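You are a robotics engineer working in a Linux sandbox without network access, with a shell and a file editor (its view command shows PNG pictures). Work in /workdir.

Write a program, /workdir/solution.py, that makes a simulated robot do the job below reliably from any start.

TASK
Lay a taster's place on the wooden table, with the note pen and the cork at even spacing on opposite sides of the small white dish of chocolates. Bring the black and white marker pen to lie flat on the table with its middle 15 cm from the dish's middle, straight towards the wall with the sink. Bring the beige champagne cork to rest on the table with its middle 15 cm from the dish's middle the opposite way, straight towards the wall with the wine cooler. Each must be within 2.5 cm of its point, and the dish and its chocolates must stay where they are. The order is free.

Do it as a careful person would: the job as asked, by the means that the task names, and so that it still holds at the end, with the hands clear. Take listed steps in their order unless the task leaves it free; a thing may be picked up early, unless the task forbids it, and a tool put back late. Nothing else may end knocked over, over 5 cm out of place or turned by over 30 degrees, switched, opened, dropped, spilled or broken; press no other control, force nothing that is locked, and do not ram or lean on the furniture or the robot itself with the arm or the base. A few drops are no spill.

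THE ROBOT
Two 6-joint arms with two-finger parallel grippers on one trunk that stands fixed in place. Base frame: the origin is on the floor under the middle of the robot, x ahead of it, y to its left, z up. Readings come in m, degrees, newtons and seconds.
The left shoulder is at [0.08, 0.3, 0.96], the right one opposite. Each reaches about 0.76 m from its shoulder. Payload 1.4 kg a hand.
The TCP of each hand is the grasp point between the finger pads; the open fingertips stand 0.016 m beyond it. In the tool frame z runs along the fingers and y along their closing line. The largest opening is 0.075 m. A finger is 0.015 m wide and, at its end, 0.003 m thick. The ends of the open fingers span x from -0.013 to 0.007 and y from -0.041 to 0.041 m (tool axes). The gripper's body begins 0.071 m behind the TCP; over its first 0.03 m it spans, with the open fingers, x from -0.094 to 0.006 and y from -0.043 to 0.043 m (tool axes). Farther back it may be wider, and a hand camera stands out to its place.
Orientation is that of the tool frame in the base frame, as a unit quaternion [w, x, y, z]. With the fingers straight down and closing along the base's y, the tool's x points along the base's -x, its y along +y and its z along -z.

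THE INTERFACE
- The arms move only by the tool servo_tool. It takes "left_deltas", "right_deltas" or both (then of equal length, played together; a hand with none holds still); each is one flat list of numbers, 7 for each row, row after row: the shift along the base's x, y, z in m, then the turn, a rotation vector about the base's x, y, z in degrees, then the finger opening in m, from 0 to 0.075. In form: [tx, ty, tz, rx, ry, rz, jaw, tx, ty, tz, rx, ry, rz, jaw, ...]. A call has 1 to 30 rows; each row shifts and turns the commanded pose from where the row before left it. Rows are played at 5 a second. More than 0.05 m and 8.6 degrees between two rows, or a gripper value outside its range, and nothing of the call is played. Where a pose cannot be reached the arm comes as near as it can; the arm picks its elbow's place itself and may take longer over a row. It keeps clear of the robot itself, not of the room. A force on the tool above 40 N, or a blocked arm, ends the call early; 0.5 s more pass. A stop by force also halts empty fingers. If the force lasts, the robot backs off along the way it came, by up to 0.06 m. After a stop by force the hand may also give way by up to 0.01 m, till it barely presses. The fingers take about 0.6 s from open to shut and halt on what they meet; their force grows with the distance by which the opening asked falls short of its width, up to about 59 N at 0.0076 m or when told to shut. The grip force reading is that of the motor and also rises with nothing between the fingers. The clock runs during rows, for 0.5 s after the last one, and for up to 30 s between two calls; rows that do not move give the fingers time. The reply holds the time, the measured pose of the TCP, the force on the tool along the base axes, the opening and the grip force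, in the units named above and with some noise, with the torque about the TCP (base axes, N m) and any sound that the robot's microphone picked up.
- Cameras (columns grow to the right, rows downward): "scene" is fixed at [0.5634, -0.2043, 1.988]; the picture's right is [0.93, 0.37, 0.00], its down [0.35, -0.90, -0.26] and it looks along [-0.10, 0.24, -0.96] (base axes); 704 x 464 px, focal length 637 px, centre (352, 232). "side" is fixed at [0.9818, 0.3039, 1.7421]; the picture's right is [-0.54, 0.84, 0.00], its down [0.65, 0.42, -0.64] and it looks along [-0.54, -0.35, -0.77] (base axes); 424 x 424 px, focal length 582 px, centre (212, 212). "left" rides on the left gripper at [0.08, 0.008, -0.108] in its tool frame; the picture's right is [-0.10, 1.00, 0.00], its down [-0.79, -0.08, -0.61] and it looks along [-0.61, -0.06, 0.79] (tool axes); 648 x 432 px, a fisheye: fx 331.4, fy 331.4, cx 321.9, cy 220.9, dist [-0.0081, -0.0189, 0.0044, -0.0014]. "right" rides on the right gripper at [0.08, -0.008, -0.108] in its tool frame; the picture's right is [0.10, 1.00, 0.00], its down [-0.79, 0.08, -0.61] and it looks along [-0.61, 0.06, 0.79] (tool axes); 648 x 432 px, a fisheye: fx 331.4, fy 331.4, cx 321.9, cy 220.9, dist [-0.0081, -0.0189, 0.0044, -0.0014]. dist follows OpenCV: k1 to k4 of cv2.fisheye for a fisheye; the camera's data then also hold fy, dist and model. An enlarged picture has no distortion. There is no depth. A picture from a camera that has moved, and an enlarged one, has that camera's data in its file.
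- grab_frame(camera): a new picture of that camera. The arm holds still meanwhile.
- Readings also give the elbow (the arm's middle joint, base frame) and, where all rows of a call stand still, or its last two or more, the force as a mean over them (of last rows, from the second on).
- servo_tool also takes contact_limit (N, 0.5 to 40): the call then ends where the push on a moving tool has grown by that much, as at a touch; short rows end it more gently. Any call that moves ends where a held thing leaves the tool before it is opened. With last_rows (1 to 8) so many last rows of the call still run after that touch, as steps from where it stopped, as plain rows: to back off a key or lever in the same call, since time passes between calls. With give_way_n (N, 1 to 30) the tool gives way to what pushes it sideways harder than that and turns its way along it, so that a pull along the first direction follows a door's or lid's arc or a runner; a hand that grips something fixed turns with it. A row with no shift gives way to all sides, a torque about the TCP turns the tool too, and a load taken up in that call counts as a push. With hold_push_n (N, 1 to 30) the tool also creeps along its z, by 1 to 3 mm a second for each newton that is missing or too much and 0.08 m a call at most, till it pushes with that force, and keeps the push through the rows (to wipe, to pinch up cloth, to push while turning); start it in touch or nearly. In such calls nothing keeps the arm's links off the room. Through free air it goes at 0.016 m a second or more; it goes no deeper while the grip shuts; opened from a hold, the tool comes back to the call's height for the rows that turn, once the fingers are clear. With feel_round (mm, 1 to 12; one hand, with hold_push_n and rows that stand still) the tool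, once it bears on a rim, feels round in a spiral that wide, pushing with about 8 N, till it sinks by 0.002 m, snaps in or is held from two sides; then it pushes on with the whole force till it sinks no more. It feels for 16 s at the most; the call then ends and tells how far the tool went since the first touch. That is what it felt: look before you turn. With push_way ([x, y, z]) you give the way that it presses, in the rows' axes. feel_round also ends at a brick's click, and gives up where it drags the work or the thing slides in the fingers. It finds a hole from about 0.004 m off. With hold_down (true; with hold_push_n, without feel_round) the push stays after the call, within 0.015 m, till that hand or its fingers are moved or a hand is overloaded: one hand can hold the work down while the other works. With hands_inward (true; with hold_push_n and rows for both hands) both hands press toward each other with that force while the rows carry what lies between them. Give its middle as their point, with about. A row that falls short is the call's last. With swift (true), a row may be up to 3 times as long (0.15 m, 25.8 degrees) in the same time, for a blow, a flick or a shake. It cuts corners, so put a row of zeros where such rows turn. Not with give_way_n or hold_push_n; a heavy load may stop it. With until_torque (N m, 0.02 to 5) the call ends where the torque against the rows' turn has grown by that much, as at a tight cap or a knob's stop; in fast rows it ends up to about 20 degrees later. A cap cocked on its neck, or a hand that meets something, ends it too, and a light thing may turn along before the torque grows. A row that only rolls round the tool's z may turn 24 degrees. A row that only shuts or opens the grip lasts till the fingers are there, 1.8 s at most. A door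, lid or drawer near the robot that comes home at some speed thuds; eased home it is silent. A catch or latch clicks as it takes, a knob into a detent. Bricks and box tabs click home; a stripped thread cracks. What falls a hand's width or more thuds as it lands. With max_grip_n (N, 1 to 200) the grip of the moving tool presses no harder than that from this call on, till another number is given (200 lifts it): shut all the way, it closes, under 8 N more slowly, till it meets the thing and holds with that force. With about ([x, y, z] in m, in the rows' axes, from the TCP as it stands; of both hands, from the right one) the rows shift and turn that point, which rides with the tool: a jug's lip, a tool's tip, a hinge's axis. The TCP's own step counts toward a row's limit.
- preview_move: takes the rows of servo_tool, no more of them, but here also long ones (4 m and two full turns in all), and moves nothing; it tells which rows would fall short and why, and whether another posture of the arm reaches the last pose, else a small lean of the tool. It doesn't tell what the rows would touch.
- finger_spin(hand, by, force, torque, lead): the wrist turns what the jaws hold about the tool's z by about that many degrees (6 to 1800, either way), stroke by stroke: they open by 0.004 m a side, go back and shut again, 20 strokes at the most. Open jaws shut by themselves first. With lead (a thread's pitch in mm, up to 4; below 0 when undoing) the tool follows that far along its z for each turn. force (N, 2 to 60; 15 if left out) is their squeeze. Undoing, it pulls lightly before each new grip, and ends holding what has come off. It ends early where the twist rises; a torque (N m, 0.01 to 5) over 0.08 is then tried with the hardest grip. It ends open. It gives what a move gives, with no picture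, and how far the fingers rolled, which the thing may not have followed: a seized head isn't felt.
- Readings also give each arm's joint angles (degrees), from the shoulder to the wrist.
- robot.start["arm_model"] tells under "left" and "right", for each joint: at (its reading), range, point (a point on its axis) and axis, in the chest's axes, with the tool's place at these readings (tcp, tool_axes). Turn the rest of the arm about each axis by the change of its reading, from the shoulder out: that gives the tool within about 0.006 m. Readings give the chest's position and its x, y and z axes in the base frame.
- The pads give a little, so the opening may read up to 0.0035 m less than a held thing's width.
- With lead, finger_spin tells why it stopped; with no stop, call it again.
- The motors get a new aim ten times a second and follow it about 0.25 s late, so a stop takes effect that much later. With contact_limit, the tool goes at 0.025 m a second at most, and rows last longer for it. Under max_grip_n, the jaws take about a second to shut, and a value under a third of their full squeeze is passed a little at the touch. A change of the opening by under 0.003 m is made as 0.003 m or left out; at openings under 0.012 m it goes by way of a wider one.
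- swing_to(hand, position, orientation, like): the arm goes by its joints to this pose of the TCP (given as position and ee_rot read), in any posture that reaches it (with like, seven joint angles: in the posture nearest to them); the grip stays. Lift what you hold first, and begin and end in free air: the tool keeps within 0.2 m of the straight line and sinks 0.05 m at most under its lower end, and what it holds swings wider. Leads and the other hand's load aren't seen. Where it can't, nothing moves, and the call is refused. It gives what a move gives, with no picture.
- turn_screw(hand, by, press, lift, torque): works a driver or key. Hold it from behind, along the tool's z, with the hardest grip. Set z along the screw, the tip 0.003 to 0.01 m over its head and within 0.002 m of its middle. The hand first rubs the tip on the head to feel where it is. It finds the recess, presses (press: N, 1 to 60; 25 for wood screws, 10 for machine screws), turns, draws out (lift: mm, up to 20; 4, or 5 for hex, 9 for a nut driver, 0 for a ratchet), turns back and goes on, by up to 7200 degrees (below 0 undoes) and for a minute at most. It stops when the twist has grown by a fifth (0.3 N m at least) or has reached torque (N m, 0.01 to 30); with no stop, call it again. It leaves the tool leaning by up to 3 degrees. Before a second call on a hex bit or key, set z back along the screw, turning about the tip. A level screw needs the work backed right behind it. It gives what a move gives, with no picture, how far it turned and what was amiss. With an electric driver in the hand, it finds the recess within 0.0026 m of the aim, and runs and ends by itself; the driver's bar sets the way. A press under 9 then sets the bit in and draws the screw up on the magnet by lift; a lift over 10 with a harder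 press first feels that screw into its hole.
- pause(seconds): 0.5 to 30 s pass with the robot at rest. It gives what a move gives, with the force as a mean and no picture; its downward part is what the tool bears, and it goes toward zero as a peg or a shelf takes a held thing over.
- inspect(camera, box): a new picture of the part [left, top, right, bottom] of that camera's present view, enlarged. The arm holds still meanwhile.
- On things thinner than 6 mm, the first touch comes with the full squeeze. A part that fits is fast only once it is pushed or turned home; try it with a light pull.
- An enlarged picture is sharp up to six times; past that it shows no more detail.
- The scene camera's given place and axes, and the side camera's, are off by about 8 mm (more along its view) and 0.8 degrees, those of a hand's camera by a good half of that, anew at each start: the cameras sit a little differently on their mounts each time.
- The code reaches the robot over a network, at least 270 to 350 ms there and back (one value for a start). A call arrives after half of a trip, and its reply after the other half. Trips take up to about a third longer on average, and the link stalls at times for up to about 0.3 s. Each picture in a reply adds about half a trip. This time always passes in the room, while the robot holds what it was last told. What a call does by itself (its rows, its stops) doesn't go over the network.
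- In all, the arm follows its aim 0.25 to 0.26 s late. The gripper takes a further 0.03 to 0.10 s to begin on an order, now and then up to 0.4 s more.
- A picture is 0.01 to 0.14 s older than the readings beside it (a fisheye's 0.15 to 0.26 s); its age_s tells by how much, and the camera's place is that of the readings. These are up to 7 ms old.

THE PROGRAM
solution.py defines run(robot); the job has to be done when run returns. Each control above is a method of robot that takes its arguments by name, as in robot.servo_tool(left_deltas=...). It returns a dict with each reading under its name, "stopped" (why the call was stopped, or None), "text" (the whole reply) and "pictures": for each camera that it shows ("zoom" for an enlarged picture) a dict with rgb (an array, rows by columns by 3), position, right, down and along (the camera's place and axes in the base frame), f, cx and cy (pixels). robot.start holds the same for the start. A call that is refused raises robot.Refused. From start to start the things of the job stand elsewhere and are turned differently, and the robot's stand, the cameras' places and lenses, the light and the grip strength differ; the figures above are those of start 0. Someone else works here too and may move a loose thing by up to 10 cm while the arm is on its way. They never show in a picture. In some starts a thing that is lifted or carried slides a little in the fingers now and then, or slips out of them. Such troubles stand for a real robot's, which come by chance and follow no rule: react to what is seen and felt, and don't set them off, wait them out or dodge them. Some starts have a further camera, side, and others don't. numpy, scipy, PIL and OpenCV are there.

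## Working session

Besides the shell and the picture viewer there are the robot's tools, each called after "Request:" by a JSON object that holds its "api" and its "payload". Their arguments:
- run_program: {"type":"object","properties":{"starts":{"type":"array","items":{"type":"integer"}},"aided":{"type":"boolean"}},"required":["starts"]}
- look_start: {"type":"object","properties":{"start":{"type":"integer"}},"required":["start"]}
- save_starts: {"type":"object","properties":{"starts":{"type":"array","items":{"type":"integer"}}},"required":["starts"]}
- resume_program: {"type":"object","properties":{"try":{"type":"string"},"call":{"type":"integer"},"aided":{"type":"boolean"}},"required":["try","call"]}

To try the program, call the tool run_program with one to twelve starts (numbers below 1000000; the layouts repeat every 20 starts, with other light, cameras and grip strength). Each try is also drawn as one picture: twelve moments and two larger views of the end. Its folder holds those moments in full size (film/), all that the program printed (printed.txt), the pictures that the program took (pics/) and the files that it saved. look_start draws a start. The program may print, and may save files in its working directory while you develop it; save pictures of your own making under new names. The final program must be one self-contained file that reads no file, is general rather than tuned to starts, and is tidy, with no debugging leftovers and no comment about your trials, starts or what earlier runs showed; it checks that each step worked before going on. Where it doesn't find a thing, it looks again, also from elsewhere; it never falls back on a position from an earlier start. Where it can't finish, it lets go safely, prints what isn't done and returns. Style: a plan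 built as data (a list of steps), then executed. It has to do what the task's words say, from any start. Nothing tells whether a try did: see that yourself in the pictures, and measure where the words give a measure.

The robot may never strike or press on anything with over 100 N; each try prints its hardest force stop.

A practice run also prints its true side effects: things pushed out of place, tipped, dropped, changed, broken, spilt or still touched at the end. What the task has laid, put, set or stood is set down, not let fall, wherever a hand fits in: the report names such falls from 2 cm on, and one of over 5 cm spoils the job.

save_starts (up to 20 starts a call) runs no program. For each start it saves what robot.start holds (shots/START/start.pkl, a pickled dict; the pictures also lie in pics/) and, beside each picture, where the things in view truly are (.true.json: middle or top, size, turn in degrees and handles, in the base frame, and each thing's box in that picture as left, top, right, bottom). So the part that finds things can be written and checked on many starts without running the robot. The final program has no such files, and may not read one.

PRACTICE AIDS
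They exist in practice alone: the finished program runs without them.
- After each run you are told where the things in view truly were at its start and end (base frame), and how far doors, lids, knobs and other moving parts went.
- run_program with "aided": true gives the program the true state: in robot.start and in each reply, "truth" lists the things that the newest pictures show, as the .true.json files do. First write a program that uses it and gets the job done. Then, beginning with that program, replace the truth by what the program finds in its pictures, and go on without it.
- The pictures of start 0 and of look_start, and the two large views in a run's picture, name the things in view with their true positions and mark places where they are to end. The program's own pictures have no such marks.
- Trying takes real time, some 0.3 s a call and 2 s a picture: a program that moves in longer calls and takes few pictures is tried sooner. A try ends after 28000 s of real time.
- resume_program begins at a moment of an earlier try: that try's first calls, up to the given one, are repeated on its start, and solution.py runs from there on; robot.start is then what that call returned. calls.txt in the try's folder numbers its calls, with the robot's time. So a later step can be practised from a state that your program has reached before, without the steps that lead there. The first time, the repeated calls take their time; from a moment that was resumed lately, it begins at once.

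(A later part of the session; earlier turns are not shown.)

View /tmp/m0.png

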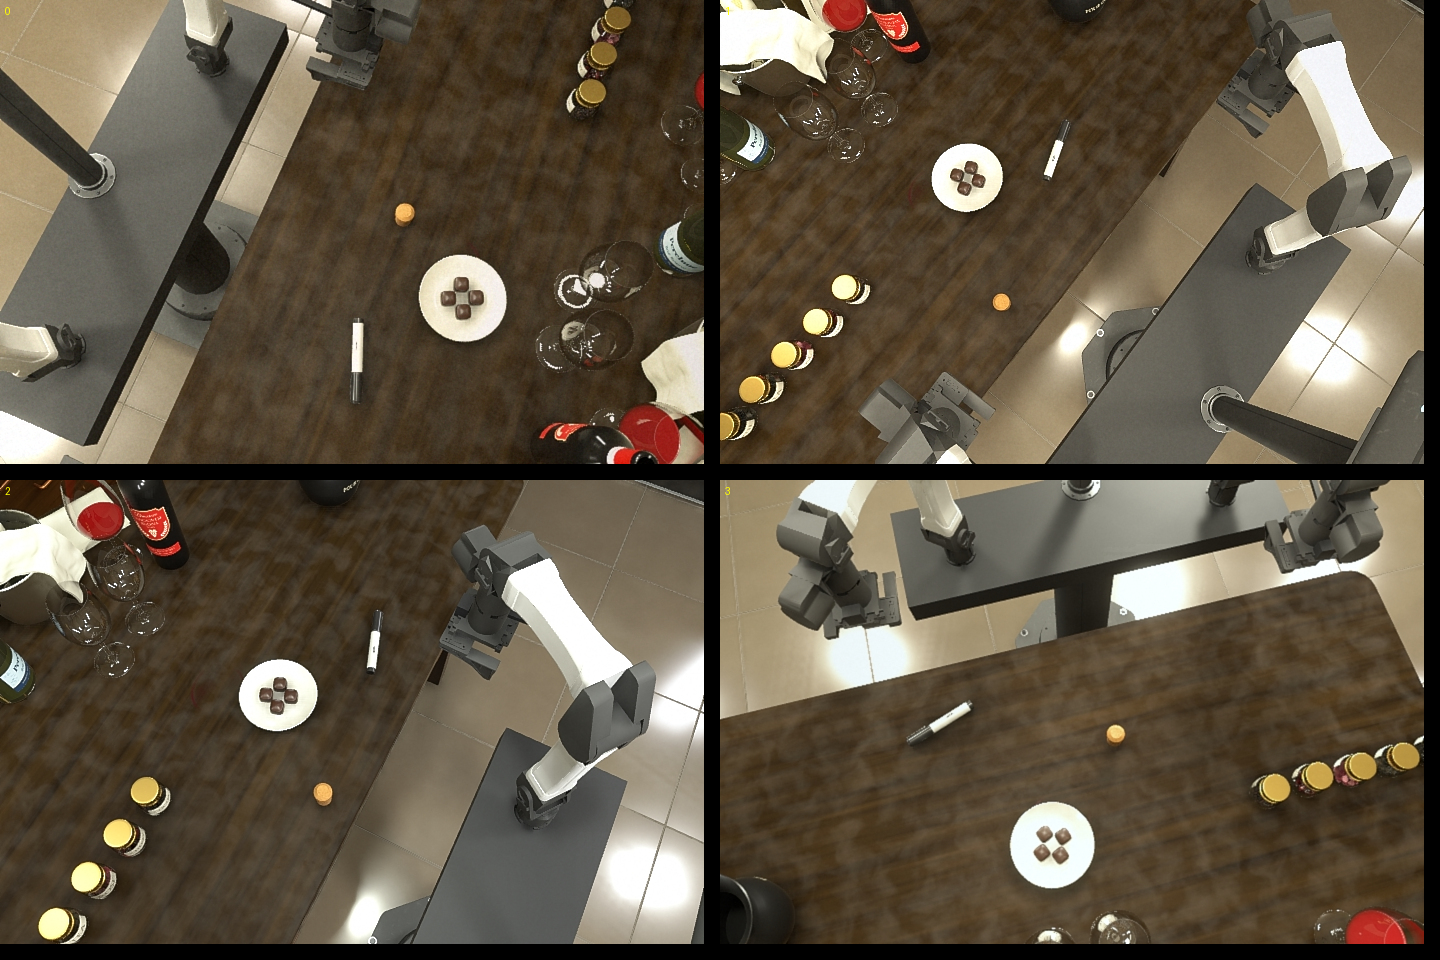

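View /tmp/m1.png

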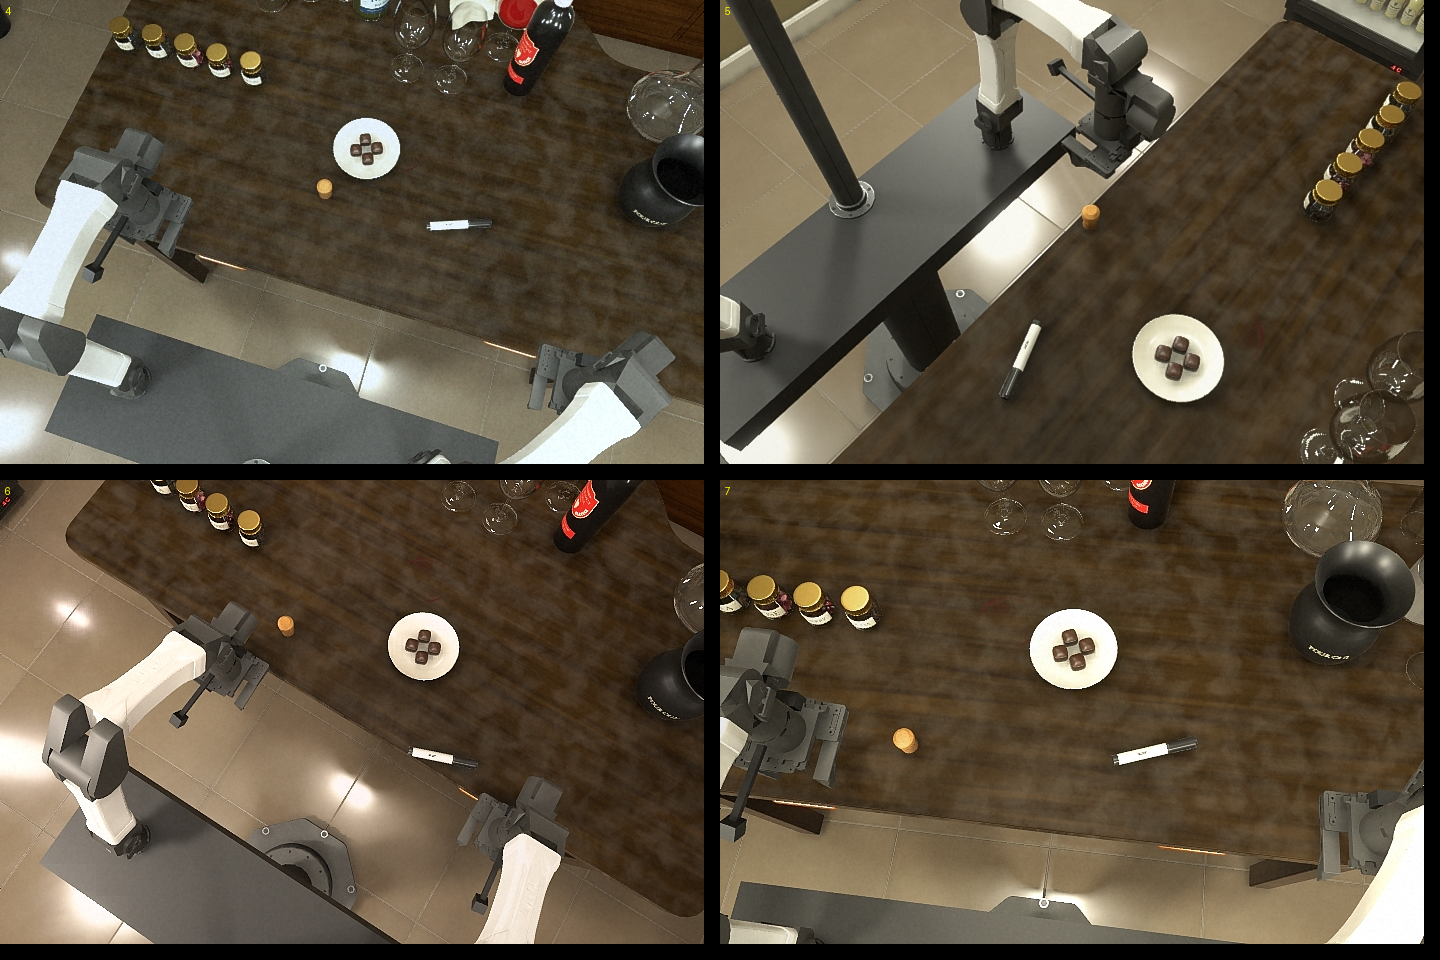

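View /tmp/m2.png

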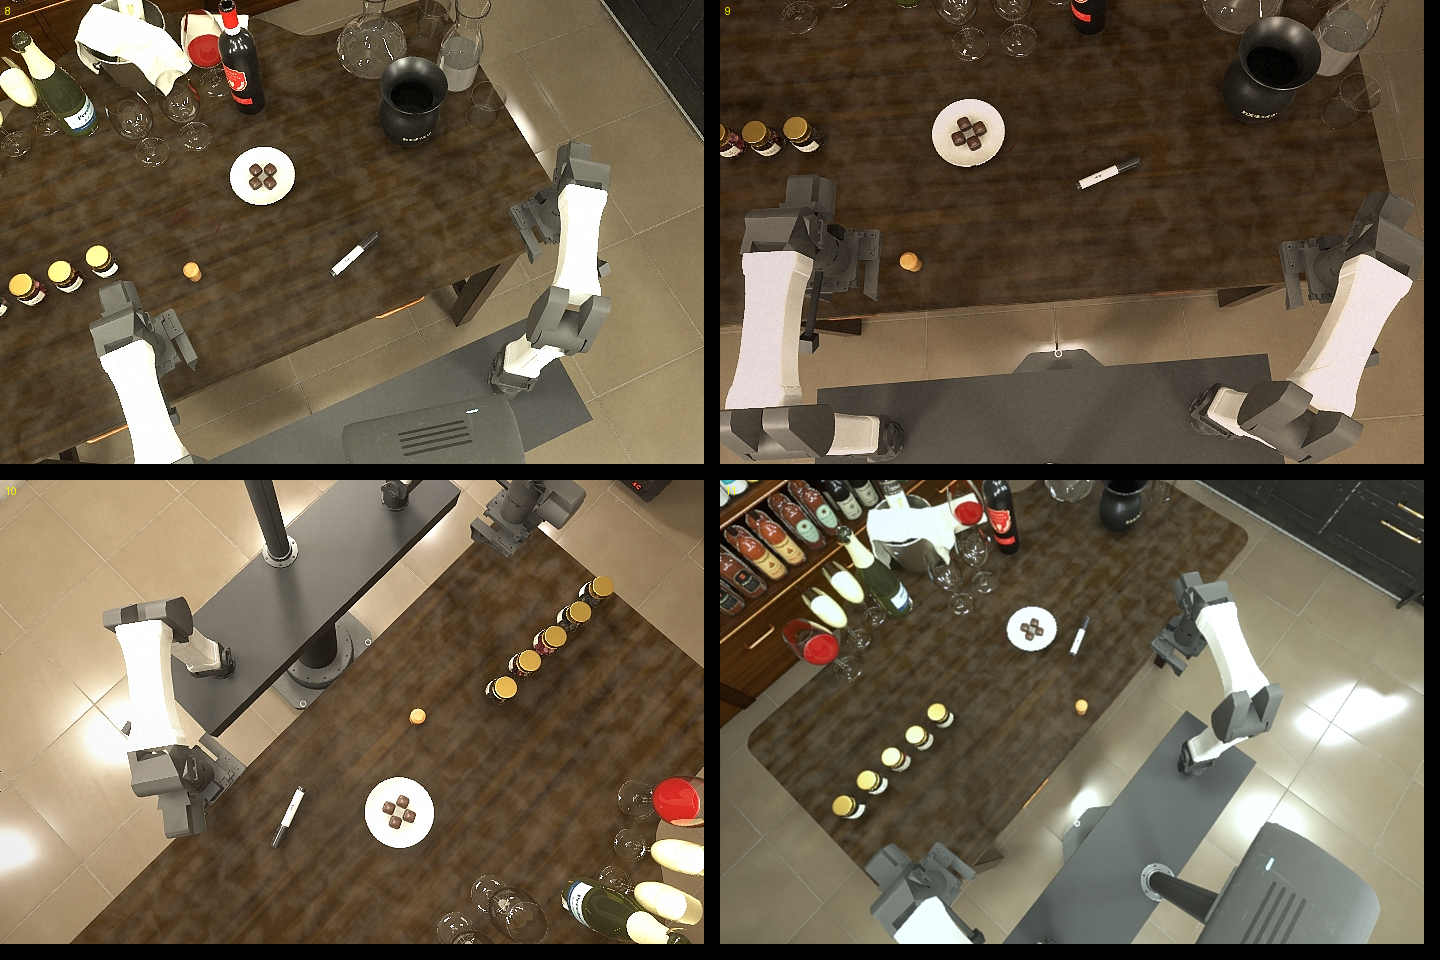

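View /tmp/m3.png

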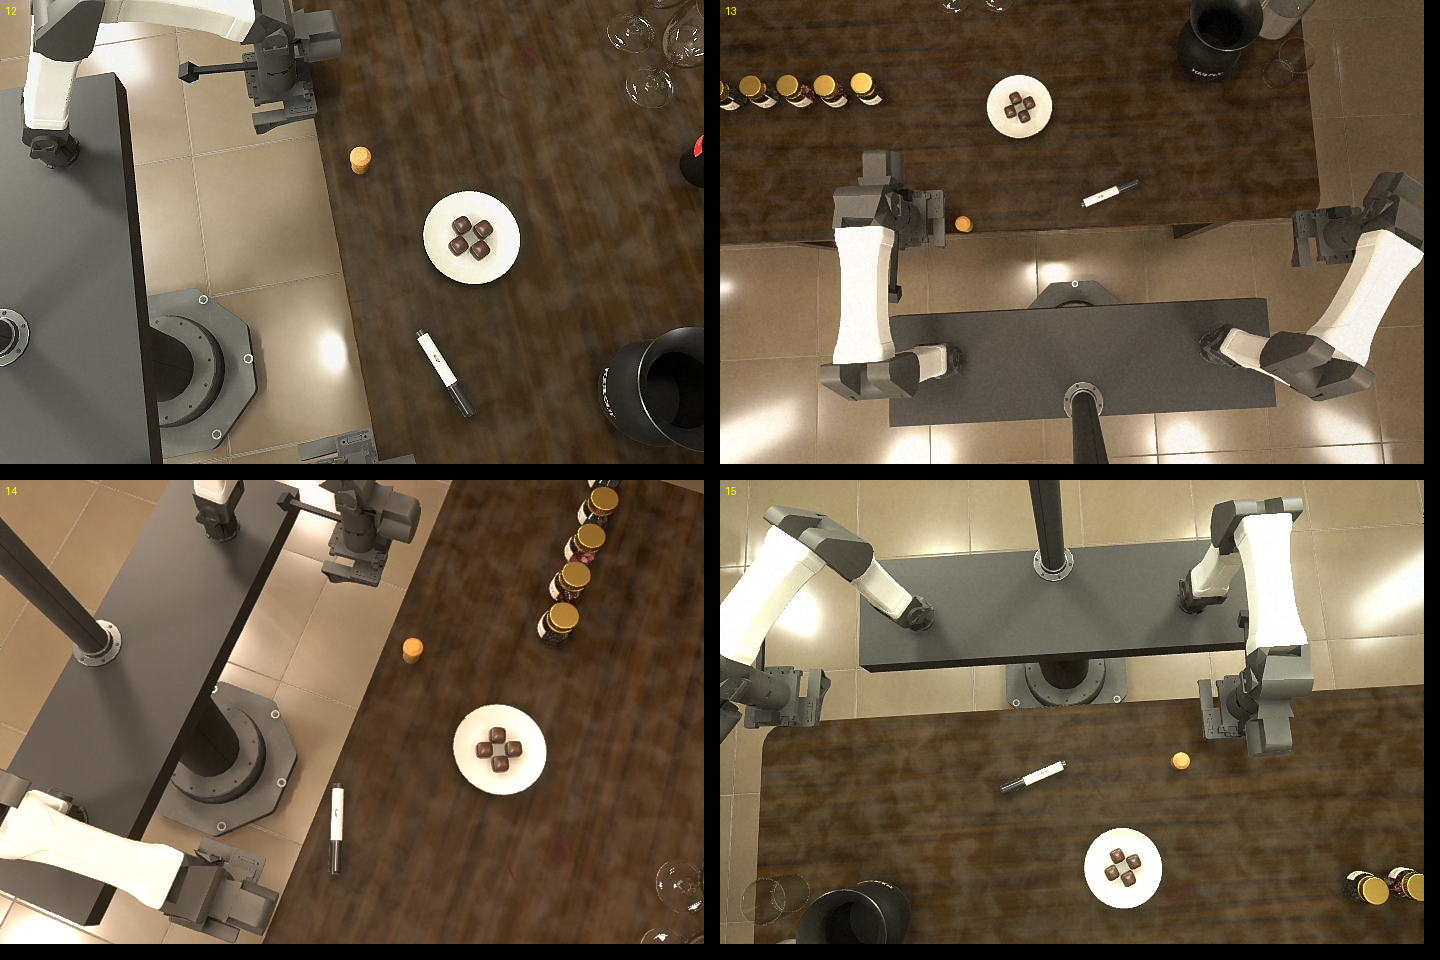

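View /tmp/m4.png

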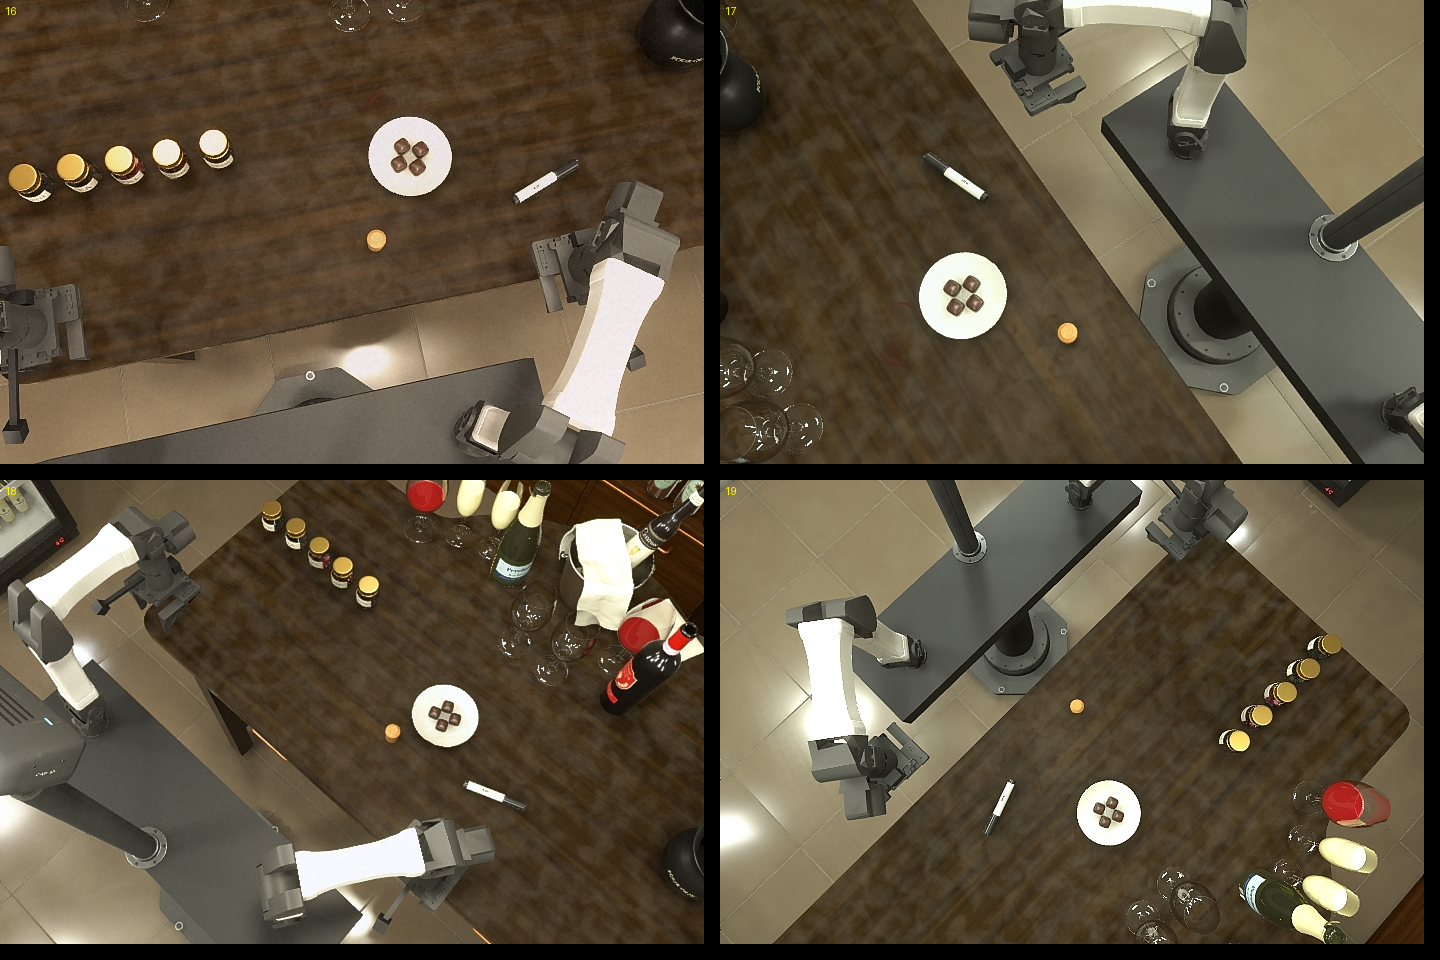

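```bash
cd /workdir; mkdir -p dev; cat > solution.py <<'EOF'
import numpy as np, pickle
from scipy.spatial.transform import Rotation as Rot

def quatR(q): return Rot.from_quat([q[1],q[2],q[3],q[0]])
def toolR(az, tilt):
    down = Rot.from_matrix(np.diag([-1.,1,-1]))
    return Rot.from_euler('z',az,degrees=True)*Rot.from_euler('y',-tilt,degrees=True)*down
def rows(p0,R0,p1,R1,jaw,step=0.03,turn=7):
    rv=(R1*R0.inv()).as_rotvec(degrees=True); d=np.array(p1)-p0
    n=int(max(1,np.ceil(np.linalg.norm(d)/step),np.ceil(np.linalg.norm(rv)/turn)))
    return [float(v) for v in list(d/n)+list(rv/n)+[jaw]]*n
def show(tag,r):
    print('==',tag, r['stopped'], list(r.get('pictures',{})))
    print(r['text'])
def run(robot):
    r=robot.start
    print(r.keys())
    print(r.get('truth'))
    p=np.array(r['right_position']);R=quatR(r['right_ee_rot'])
    P=np.array([0.50,-0.3,1.05]);Q=toolR(0,40)
    pv=robot.preview_move(right_deltas=rows(p,R,P,Q,0.075)); print(pv)
    for x,t in [(0.66,40),(0.68,40),(0.70,40),(0.70,45),(0.71,45),(0.73,50),(0.75,55),(0.77,55)]:
        pv=robot.preview_move(right_deltas=rows(p,R,P,Q,0.075,1,90)+rows(P,Q,[x,-0.3,0.93],toolR(0,t),0.075,1,90)); print(x,t,pv['text'])
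    r=robot.servo_tool(right_deltas=rows(p,R,P,Q,0.075)); show('move',r); print(r.keys()); print(P,Q.as_quat())
    for i in range(3):
        r=robot.servo_tool(right_deltas=[0,0,0,0,0,0,0.075]); print(r['t'],r['right_position'],r['right_ee_rot'],r['right_wrist_force'])
    r=robot.grab_frame(camera='side'); show('grab',r)
    r=robot.grab_frame(camera='scene')
    r=robot.grab_frame(camera='right'); print(r.get('truth'))
    r=robot.inspect(camera='side',box=[0,100,200,300]); show('insp',r); print({k:v for k,v in r['pictures']['zoom'].items() if k!='rgb'}, r['pictures']['zoom']['rgb'].shape)
    r=robot.inspect(camera='right',box=[180,100,460,300]); print({k:v for k,v in r['pictures']['zoom'].items() if k!='rgb'}, r['pictures']['zoom']['rgb'].shape)
    for i in range(4):
        r=robot.servo_tool(right_deltas=[0,0,0.003,0,0,0,0.075]); print(r['t'],r['right_position'],r['right_ee_rot'],r['right_wrist_force'])
    for i in range(4):
        r=robot.servo_tool(right_deltas=[0,0,-0.003,0,0,0,0.075]); print(r['t'],r['right_position'],r['right_ee_rot'],r['right_wrist_force'])
    r=robot.servo_tool(right_deltas=[0,0,0,0,0,0,0.0]*4); show('shut',r)
    r=robot.grab_frame(camera='right')
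    r=robot.servo_tool(right_deltas=[0,0,0,0,0,0,0.04]*4); show('half',r)
    r=robot.grab_frame(camera='right')
EOF
```

```text
(no output)
```

Request:
{"api": "run_program", "payload": {"starts": [0], "aided": true}}

```text
start 0: the program ran to its end; ended at 24 s after 30 calls; force stops 0; side effects: none; picture: runs/002_start0/film.png
truly, at the start (base frame, m): marker pen middle [0.538, -0.137, 0.929], turned -70.0 degrees; tasting table top [0.643, 0.05, 0.92], turned -90.0 degrees; champagne cork middle [0.525, 0.117, 0.944], turned -3.0 degrees; small dish middle [0.664, 0.022, 0.93], turned -90.0 degrees; left table drawer middle [0.515, 0.382, 0.799], slid to 0.0 (shut 0.0, open 0.34); right table drawer middle [0.514, -0.278, 0.799], slid to 0.0 (shut 0.0, open 0.34); tumbler middle [0.62, -0.63, 0.966], turned -90.0 degrees; spittoon middle [0.67, -0.46, 1.003], turned -100.0 degrees; dark chocolate middle [0.655, 0.043, 0.933], turned 109.0 degrees
truly, at the end (base frame, m): marker pen middle [0.538, -0.137, 0.929], turned -70.0 degrees; tasting table top [0.643, 0.05, 0.92], turned -90.0 degrees; champagne cork middle [0.525, 0.117, 0.944], turned -3.0 degrees; small dish middle [0.664, 0.022, 0.93], turned -90.0 degrees; spittoon middle [0.67, -0.46, 1.003], turned -100.0 degrees; right table drawer middle [0.514, -0.278, 0.799], slid to 0.0 (shut 0.0, open 0.34); left table drawer middle [0.515, 0.382, 0.799], slid to 0.0 (shut 0.0, open 0.34); dark chocolate middle [0.643, 0.013, 0.933], turned -157.0 degrees; tumbler middle [0.62, -0.63, 0.966], turned -90.0 degrees; dark chocolate middle [0.673, 0.001, 0.933], turned -66.0 degrees; dark chocolate middle [0.655, 0.043, 0.933], turned 109.0 degrees; dark chocolate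 middle [0.685, 0.031, 0.933], turned 23.0 degrees; red wine bottle middle [0.875, -0.147, 1.086], turned -152.0 degrees; carafe middle [0.75, -0.625, 1.045], turned -90.0 degrees; wine decanter middle [0.885, -0.465, 1.034], turned -90.0 degrees
truly, parts that move: left table drawer slides from 0 (shut) to 340 (open) mm: 0 at the start, 0 to 0 on the way, 0 at the end; right table drawer slides from 0 (shut) to 340 (open) mm: 0 at the start, 0 to 0 on the way, 0 at the end
, -0.0586]), 'down': array([0.214 , 0.0739, 0.9741]), 'along': array([ 0.9738,  0.0623, -0.2187]), 'f': 681.9, 'cx': 328.8, 'cy': 375.0, 'age_s': 0.222} (648, 648, 3)
11.7 [0.4971, -0.2997, 1.0527] [0.343, -0.001, 0.939, 0.002] [-3.9, -1.1, -2.4]
12.7 [0.4987, -0.2997, 1.0567] [0.345, 0.0, 0.938, 0.001] [-7.1, 0.0, -5.0]
13.7 [0.4988, -0.2994, 1.0604] [0.346, 0.0, 0.938, 0.001] [-5.4, -0.8, -2.9]
14.7 [0.4981, -0.2994, 1.0627] [0.345, 0.0, 0.939, 0.001] [-7.7, -0.8, -5.6]
15.7 [0.4984, -0.2994, 1.063] [0.346, 0.0, 0.938, 0.002] [0.2, -0.5, 0.2]
16.7 [0.4986, -0.2994, 1.0603] [0.345, -0.001, 0.938, 0.002] [0.9, -0.9, 1.4]
17.7 [0.4991, -0.2995, 1.0559] [0.344, 0.0, 0.939, 0.002] [2.1, -1.3, 3.2]
18.7 [0.4989, -0.2997, 1.0526] [0.344, 0.0, 0.939, 0.002] [1.3, -1.1, 2.0]
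== shut None []
t: 20.7
left_position: [0.307, 0.3025, 1.0331]
left_ee_rot: [0.003, -0.001, 1.0, 0.003]
left_wrist_force: [-0.5, 0.5, 0.1]
left_mean force: [0.05, 0.01, 0.0]
left_torque: [-0.01, -0.01, 0.0]
left_gripper_width: 0.075
left_grasp_force: 0.1
left_joint angles: [-0.3, 4.8, 0.0, 87.3, 87.4, 90.3, -0.2]
left_elbow: [0.1019, 0.3001, 1.2229]
right_position: [0.4993, -0.2995, 1.0519]
right_ee_rot: [0.343, -0.001, 0.939, 0.002]
right_wrist_force: [-0.8, -1.1, -0.1]
right_mean force: [-0.38, -0.35, 0.35]
right_torque: [-0.01, -0.03, 0.05]
right_gripper_width: 0.0
right_grasp_force: 41.2
right_joint angles: [0.0, 10.9, 0.0, 82.7, 46.3, 89.8, 0.0]
right_elbow: [0.13, -0.3, 1.219]
right joints allow a turn about the tool's z of: [120.0, -120.0]
chest position: [-0.0001, -0.0001, 0.9601]
chest axes: [[1.0, 0.0, 0.0], [0.0, 1.0, 0.0], [0.0, 0.0, 1.0]]
== half None []
t: 23.1
left_position: [0.307, 0.3025, 1.0331]
left_ee_rot: [0.003, -0.001, 1.0, 0.003]
left_wrist_force: [0.1, 0.7, 0.4]
left_mean force: [-0.11, 0.02, 0.09]
left_torque: [-0.01, 0.01, -0.03]
left_gripper_width: 0.075
left_grasp_force: 0.0
left_joint angles: [-0.3, 4.8, 0.0, 87.3, 87.4, 90.3, -0.2]
left_elbow: [0.1019, 0.3001, 1.2229]
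right_position: [0.4995, -0.2997, 1.0516]
right_ee_rot: [0.344, 0.0, 0.939, 0.001]
right_wrist_force: [1.4, -0.5, 2.0]
right_mean force: [2.07, -0.04, 1.7]
right_torque: [0.0, 0.02, -0.03]
right_gripper_width: 0.04
right_grasp_force: 0.0
right_joint angles: [0.0, 10.9, 0.0, 82.8, 46.2, 89.8, 0.0]
right_elbow: [0.13, -0.3, 1.219]
right joints allow a turn about the tool's z of: [120.0, -120.0]
chest position: [-0.0001, -0.0001, 0.9601]
chest axes: [[1.0, 0.0, 0.0], [0.0, 1.0, 0.0], [0.0, 0.0, 1.0]]
```

```bash
cd /workdir; ls runs runs/002_start0 runs/002_start0/pics; cut -c1-900 runs/002_start0/printed.txt | grep -v '^left_' | head -90; cat runs/002_start0/calls.txt | cut -c1-150
```

```text
runs:
002_start0

runs/002_start0:
calls.txt
film
film.png
pics
printed.txt
solution.py

runs/002_start0/pics:
000_left.json
000_left.png
000_right.json
000_right.png
000_scene.json
000_scene.png
000_side.json
000_side.png
015_side.json
015_side.png
016_scene.json
016_scene.png
017_right.json
017_right.png
018_zoom.json
018_zoom.png
019_zoom.json
019_zoom.png
031_right.json
031_right.png
033_right.json
033_right.png
dict_keys(['stopped', 'text', 't', 'left_position', 'left_ee_rot', 'left_wrist_force', 'left_torque', 'left_gripper_width', 'left_grasp_force', 'left_joint angles', 'left_elbow', 'right_position', 'right_ee_rot', 'right_wrist_force', 'right_torque', 'right_gripper_width', 'right_grasp_force', 'right_joint angles', 'right_elbow', 'chest position', 'chest axes', 'truth', 'pictures', 'arm_model'])
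[{'name': 'marker pen', 'centre': [0.538, -0.137, 0.929], 'size': [0.135, 0.02, 0.018], 'yaw': -70.0, 'tilt': 0, 'foot_top_z': [0.92, 0.938]}, {'name': 'tasting table', 'top': [0.643, 0.05, 0.92], 'size': [1.46, 0.675], 'yaw': -90.0}, {'name': 'champagne cork', 'centre': [0.525, 0.117, 0.944], 'size': [0.032, 0.032, 0.048], 'yaw': -3.0, 'tilt': 0, 'foot_top_z': [0.92, 0.968]}, {'name': 'small dish', 'centre': [0.664, 0.022, 0.93], 'size': [0.144, 0.14, 0.02], 'yaw': -90.0, 'tilt': 0, 'foot_top_z': [0.92, 0.94]}, {'name': 'left table drawer', 'centre': [0.515, 0.382, 0.799], 'handles': [[0.302, 0.382, 0.814]], 'moves': 'slides', 'axis': [-1.0, 0.0, 0.0], 'now': 0.0, 'shut_open': [0.0, 0.34]}, {'name': 'right table drawer', 'centre': [0.514, -0.278, 0.799], 'handles': [[0.302, -0.278, 0.814]], 'moves': 'slides', 'axis': [-1.0, 0.0, 0.0], 'now': 0.0, 'shut_open': [0.0, 0.34]}, {'name': 'tum
{'stopped': None, 'text': 'every row is in reach', 'every row is in reach': '', 'truth': [{'name': 'marker pen', 'centre': [0.538, -0.137, 0.929], 'size': [0.135, 0.02, 0.018], 'yaw': -70.0, 'tilt': 0, 'foot_top_z': [0.92, 0.938]}, {'name': 'tasting table', 'top': [0.643, 0.05, 0.92], 'size': [1.46, 0.675], 'yaw': -90.0}, {'name': 'champagne cork', 'centre': [0.525, 0.117, 0.944], 'size': [0.032, 0.032, 0.048], 'yaw': -3.0, 'tilt': 0, 'foot_top_z': [0.92, 0.968]}, {'name': 'small dish', 'centre': [0.664, 0.022, 0.93], 'size': [0.144, 0.14, 0.02], 'yaw': -90.0, 'tilt': 0, 'foot_top_z': [0.92, 0.94]}, {'name': 'left table drawer', 'centre': [0.515, 0.382, 0.799], 'handles': [[0.302, 0.382, 0.814]], 'moves': 'slides', 'axis': [-1.0, 0.0, 0.0], 'now': 0.0, 'shut_open': [0.0, 0.34]}, {'name': 'right table drawer', 'centre': [0.514, -0.278, 0.799], 'handles': [[0.302, -0.278, 0.814]], 'moves':
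0.66 40 every row is in reach
0.68 40 every row is in reach
0.7 40 right hand would fall short: row 2 (row 2: the arm is stretched; short by 0.024 m and 0.0 degrees; no clear posture reaches the last pose from here; it does with the tool turned by [0.0, -15.0, 0.0] degrees about the base axes)
0.7 45 every row is in reach
0.71 45 right hand would fall short: row 2 (row 2: the arm is stretched; short by 0.005 m and 0.0 degrees; no clear posture reaches the last pose from here; it does with the tool turned by [0.0, -15.0, 0.0] degrees about the base axes)
0.73 50 right hand would fall short: row 2 (row 2: the arm is stretched; short by 0.004 m and 0.0 degrees; no clear posture reaches the last pose from here; it does with the tool turned by [0.0, -15.0, 0.0] degrees about the base axes)
0.75 55 right hand would fall short: row 2 (row 2: the arm is stretched; short by 0.005 m and 0.0 degrees; no clear posture reaches the last pose from here; it does with the tool turned by [0.0, -15.0, 0.0] degrees about the base axes)
0.77 55 right hand would fall short: row 2 (row 2: the arm is stretched; short by 0.038 m and 2.0 degrees; no clear posture reaches the last pose from here; it does with the tool turned by [0.0, -30.0, 0.0] degrees about the base axes)
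== move None []
t: 5.5
right_position: [0.4956, -0.2996, 1.0493]
right_ee_rot: [0.34, 0.0, 0.941, 0.001]
right_wrist_force: [-4.7, -1.5, -2.3]
right_torque: [-0.03, 0.1, 0.09]
right_gripper_width: 0.075
right_grasp_force: 0.1
right_joint angles: [0.0, 10.4, 0.0, 83.6, 46.3, 89.8, 0.0]
right_elbow: [0.128, -0.3001, 1.2199]
right joints allow a turn about the tool's z of: [120.0, -120.0]
chest position: [-0.0001, -0.0001, 0.9601]
chest axes: [[1.0, 0.0, 0.0], [0.0, 1.0, 0.0], [0.0, 0.0, 1.0]]
dict_keys(['stopped', 'text', 't', 'left_position', 'left_ee_rot', 'left_wrist_force', 'left_torque', 'left_gripper_width', 'left_grasp_force', 'left_joint angles', 'left_elbow', 'right_position', 'right_ee_rot', 'right_wrist_force', 'right_torque', 'right_gripper_width', 'right_grasp_force', 'right_joint angles', 'right_elbow', "right joints allow a turn about the tool's z of", 'chest position', 'chest axes', 'truth', 'pictures'])
[ 0.5  -0.3   1.05] [0.         0.93969262 0.         0.34202014]
6.5 [0.4956, -0.2996, 1.0495] [0.34, -0.001, 0.941, 0.002] [-3.5, -0.5, -2.5]
7.5 [0.4956, -0.2996, 1.0495] [0.34, -0.001, 0.941, 0.002] [-3.8, 0.3, -2.5]
8.5 [0.4957, -0.2995, 1.0496] [0.34, -0.001, 0.941, 0.002] [-4.7, 0.2, -2.9]
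== grab None ['side']
taken
[{'name': 'marker pen', 'centre': [0.538, -0.137, 0.929], 'size': [0.135, 0.02, 0.018], 'yaw': -70.0, 'tilt': 0, 'foot_top_z': [0.92, 0.938]}, {'name': 'tasting table', 'top': [0.643, 0.05, 0.92], 'size': [1.46, 0.675], 'yaw': -90.0}, {'name': 'champagne cork', 'centre': [0.525, 0.117, 0.944], 'size': [0.032, 0.032, 0.048], 'yaw': -3.0, 'tilt': 0, 'foot_top_z': [0.92, 0.968]}, {'name': 'small dish', 'centre': [0.664, 0.022, 0.93], 'size': [0.144, 0.14, 0.02], 'yaw': -90.0, 'tilt': 0, 'foot_top_z': [0.92, 0.94]}, {'name': 'spittoon', 'centre': [0.67, -0.46, 1.003], 'size': [0.144, 0.14, 0.167], 'yaw': -100.0, 'tilt': 0, 'foot_top_z': [0.92, 1.087]}, {'name': 'right table drawer', 'centre': [0.514, -0.278, 0.799], 'handles': [[0.302, -0.278, 0.814]], 'moves': 'slides', 'axis': [-1.0, 0.0, 0.0], 'now': 0.0, 'shut_open': [0.0, 0.34]}, {'name': 'left table drawer', 'centre': [0.515, 0.382, 0.
== insp None ['zoom']
2.12 times; it has an f, cx and cy of its own
{'position': array([0.9818, 0.3039, 1.7421]), 'right': array([-0.541,  0.841,  0.   ]), 'down': array([ 0.6453,  0.4151, -0.6413]), 'along': array([-0.5394, -0.3469, -0.7673]), 'f': 1234.8, 'cx': 449.4, 'cy': 237.4, 'age_s': 0.091} (424, 424, 3)
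{'position': array([ 0.3656, -0.3074,  1.0826]), 'right': array([-0.0769,  0.9953, -0.0586]), 'down': array([0.214 , 0.0739, 0.9741]), 'along': array([ 0.9738,  0.0623, -0.2187]), 'f': 681.9, 'cx': 328.8, 'cy': 375.0, 'age_s': 0.222} (648, 648, 3)
11.7 [0.4971, -0.2997, 1.0527] [0.343, -0.001, 0.939, 0.002] [-3.9, -1.1, -2.4]
12.7 [0.4987, -0.2997, 1.0567] [0.345, 0.0, 0.938, 0.001] [-7.1, 0.0, -5.0]
13.7 [0.4988, -0.2994, 1.0604] [0.346, 0.0, 0.938, 0.001] [-5.4, -0.8, -2.9]
14.7 [0.4981, -0.2994, 1.0627] [0.345, 0.0, 0.939, 0.001] [-7.7, -0.8, -5.6]
15.7 [0.4984, -0.2994, 1.063] [0.346, 0.0, 0.938, 0.002] [0.2, -0.5, 0.2]
16.7 [0.4986, -0.2994, 1.0603] [0.345, -0.001, 0.938, 0.002] [0.9, -0.9, 1.4]
17.7 [0.4991, -0.2995, 1.0559] [0.344, 0.0, 0.939, 0.002] [2.1, -1.3, 3.2]
18.7 [0.4989, -0.2997, 1.0526] [0.344, 0.0, 0.939, 0.002] [1.3, -1.1, 2.0]
== shut None []
t: 20.7
right_position: [0.4993, -0.2995, 1.0519]
right_ee_rot: [0.343, -0.001, 0.939, 0.002]
right_wrist_force: [-0.8, -1.1, -0.1]
right_mean force: [-0.38, -0.35, 0.35]
right_torque: [-0.01, -0.03, 0.05]
right_gripper_width: 0.0
right_grasp_force: 41.2
right_joint angles: [0.0, 10.9, 0.0, 82.7, 46.3, 89.8, 0.0]
right_elbow: [0.13, -0.3, 1.219]
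right joints allow a turn about the tool's z of: [120.0, -120.0]
chest position: [-0.0001, -0.0001, 0.9601]
chest axes: [[1.0, 0.0, 0.0], [0.0, 1.0, 0.0], [0.0, 0.0, 1.0]]
== half None []
t: 23.1
right_position: [0.4995, -0.2997, 1.0516]
right_ee_rot: [0.344, 0.0, 0.939, 0.001]
right_wrist_force: [1.4, -0.5, 2.0]
right_mean force: [2.07, -0.04, 1.7]
right_torque: [0.0, 0.02, -0.03]
right_gripper_width: 0.04
right_grasp_force: 0.0
right_joint angles: [0.0, 10.9, 0.0, 82.8, 46.2, 89.8, 0.0]
right_elbow: [0.13, -0.3, 1.219]
right joints allow a turn about the tool's z of: [120.0, -120.0]
chest position: [-0.0001, -0.0001, 0.9601]
chest axes: [[1.0, 0.0, 0.0], [0.0, 1.0, 0.0], [0.0, 0.0, 1.0]]
1 0.2 s preview_move
2 0.5 s preview_move
3 0.8 s preview_move
4 1.1 s preview_move
5 1.3 s preview_move
6 1.6 s preview_move
7 1.9 s preview_move
8 2.2 s preview_move
9 2.5 s preview_move
10 5.5 s servo_tool
11 6.5 s servo_tool
12 7.5 s servo_tool
13 8.5 s servo_tool
14 8.8 s grab_frame
15 9.2 s grab_frame
16 9.7 s grab_frame
17 10.1 s inspect
18 10.6 s inspect
19 11.7 s servo_tool
20 12.7 s servo_tool
21 13.7 s servo_tool
22 14.7 s servo_tool
23 15.7 s servo_tool
24 16.7 s servo_tool
25 17.7 s servo_tool
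26 18.7 s servo_tool
27 20.7 s servo_tool
28 21.0 s grab_frame
29 23.1 s servo_tool
30 23.4 s grab_frame
```

```bash
cd /workdir; cat > dev/mont.py <<'EOF'
import sys
from PIL import Image, ImageDraw
def mont(files,out,cols=2,w=None):
    ims=[Image.open(f).convert('RGB') for f in files]
    if w: ims=[i.resize((w,int(i.height*w/i.width)),Image.LANCZOS) for i in ims]
    W=max(i.width for i in ims);H=max(i.height for i in ims)
    M=Image.new('RGB',(W*cols,H*((len(ims)+cols-1)//cols)))
    for k,(i,f) in enumerate(zip(ims,files)):
        ImageDraw.Draw(i).text((4,4),'/'.join(f.split('/')[-3:]),fill='yellow'); M.paste(i,((k%cols)*W,(k//cols)*H))
    M.save(out)
if __name__=='__main__':
    mont(sys.argv[4:],sys.argv[1],int(sys.argv[2]),int(sys.argv[3]))
EOF
cd runs/002_start0/pics; python3 /workdir/dev/mont.py /tmp/a.png 2 0 015_side.png 016_scene.png 017_right.png 019_zoom.png 031_right.png 033_right.png; cat 017_right.json
```

```text
{"position": [0.3656, -0.3075, 1.0826], "right": [-0.0768, 0.9953, -0.0586], "down": [0.2141, 0.0739, 0.974], "along": [0.9737, 0.0623, -0.2189], "f": 331.4, "cx": 321.9, "cy": 220.9, "fy": 331.4, "dist": [-0.0081, -0.0189, 0.0044, -0.0014], "model": "fisheye", "age_s": 0.249}
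```

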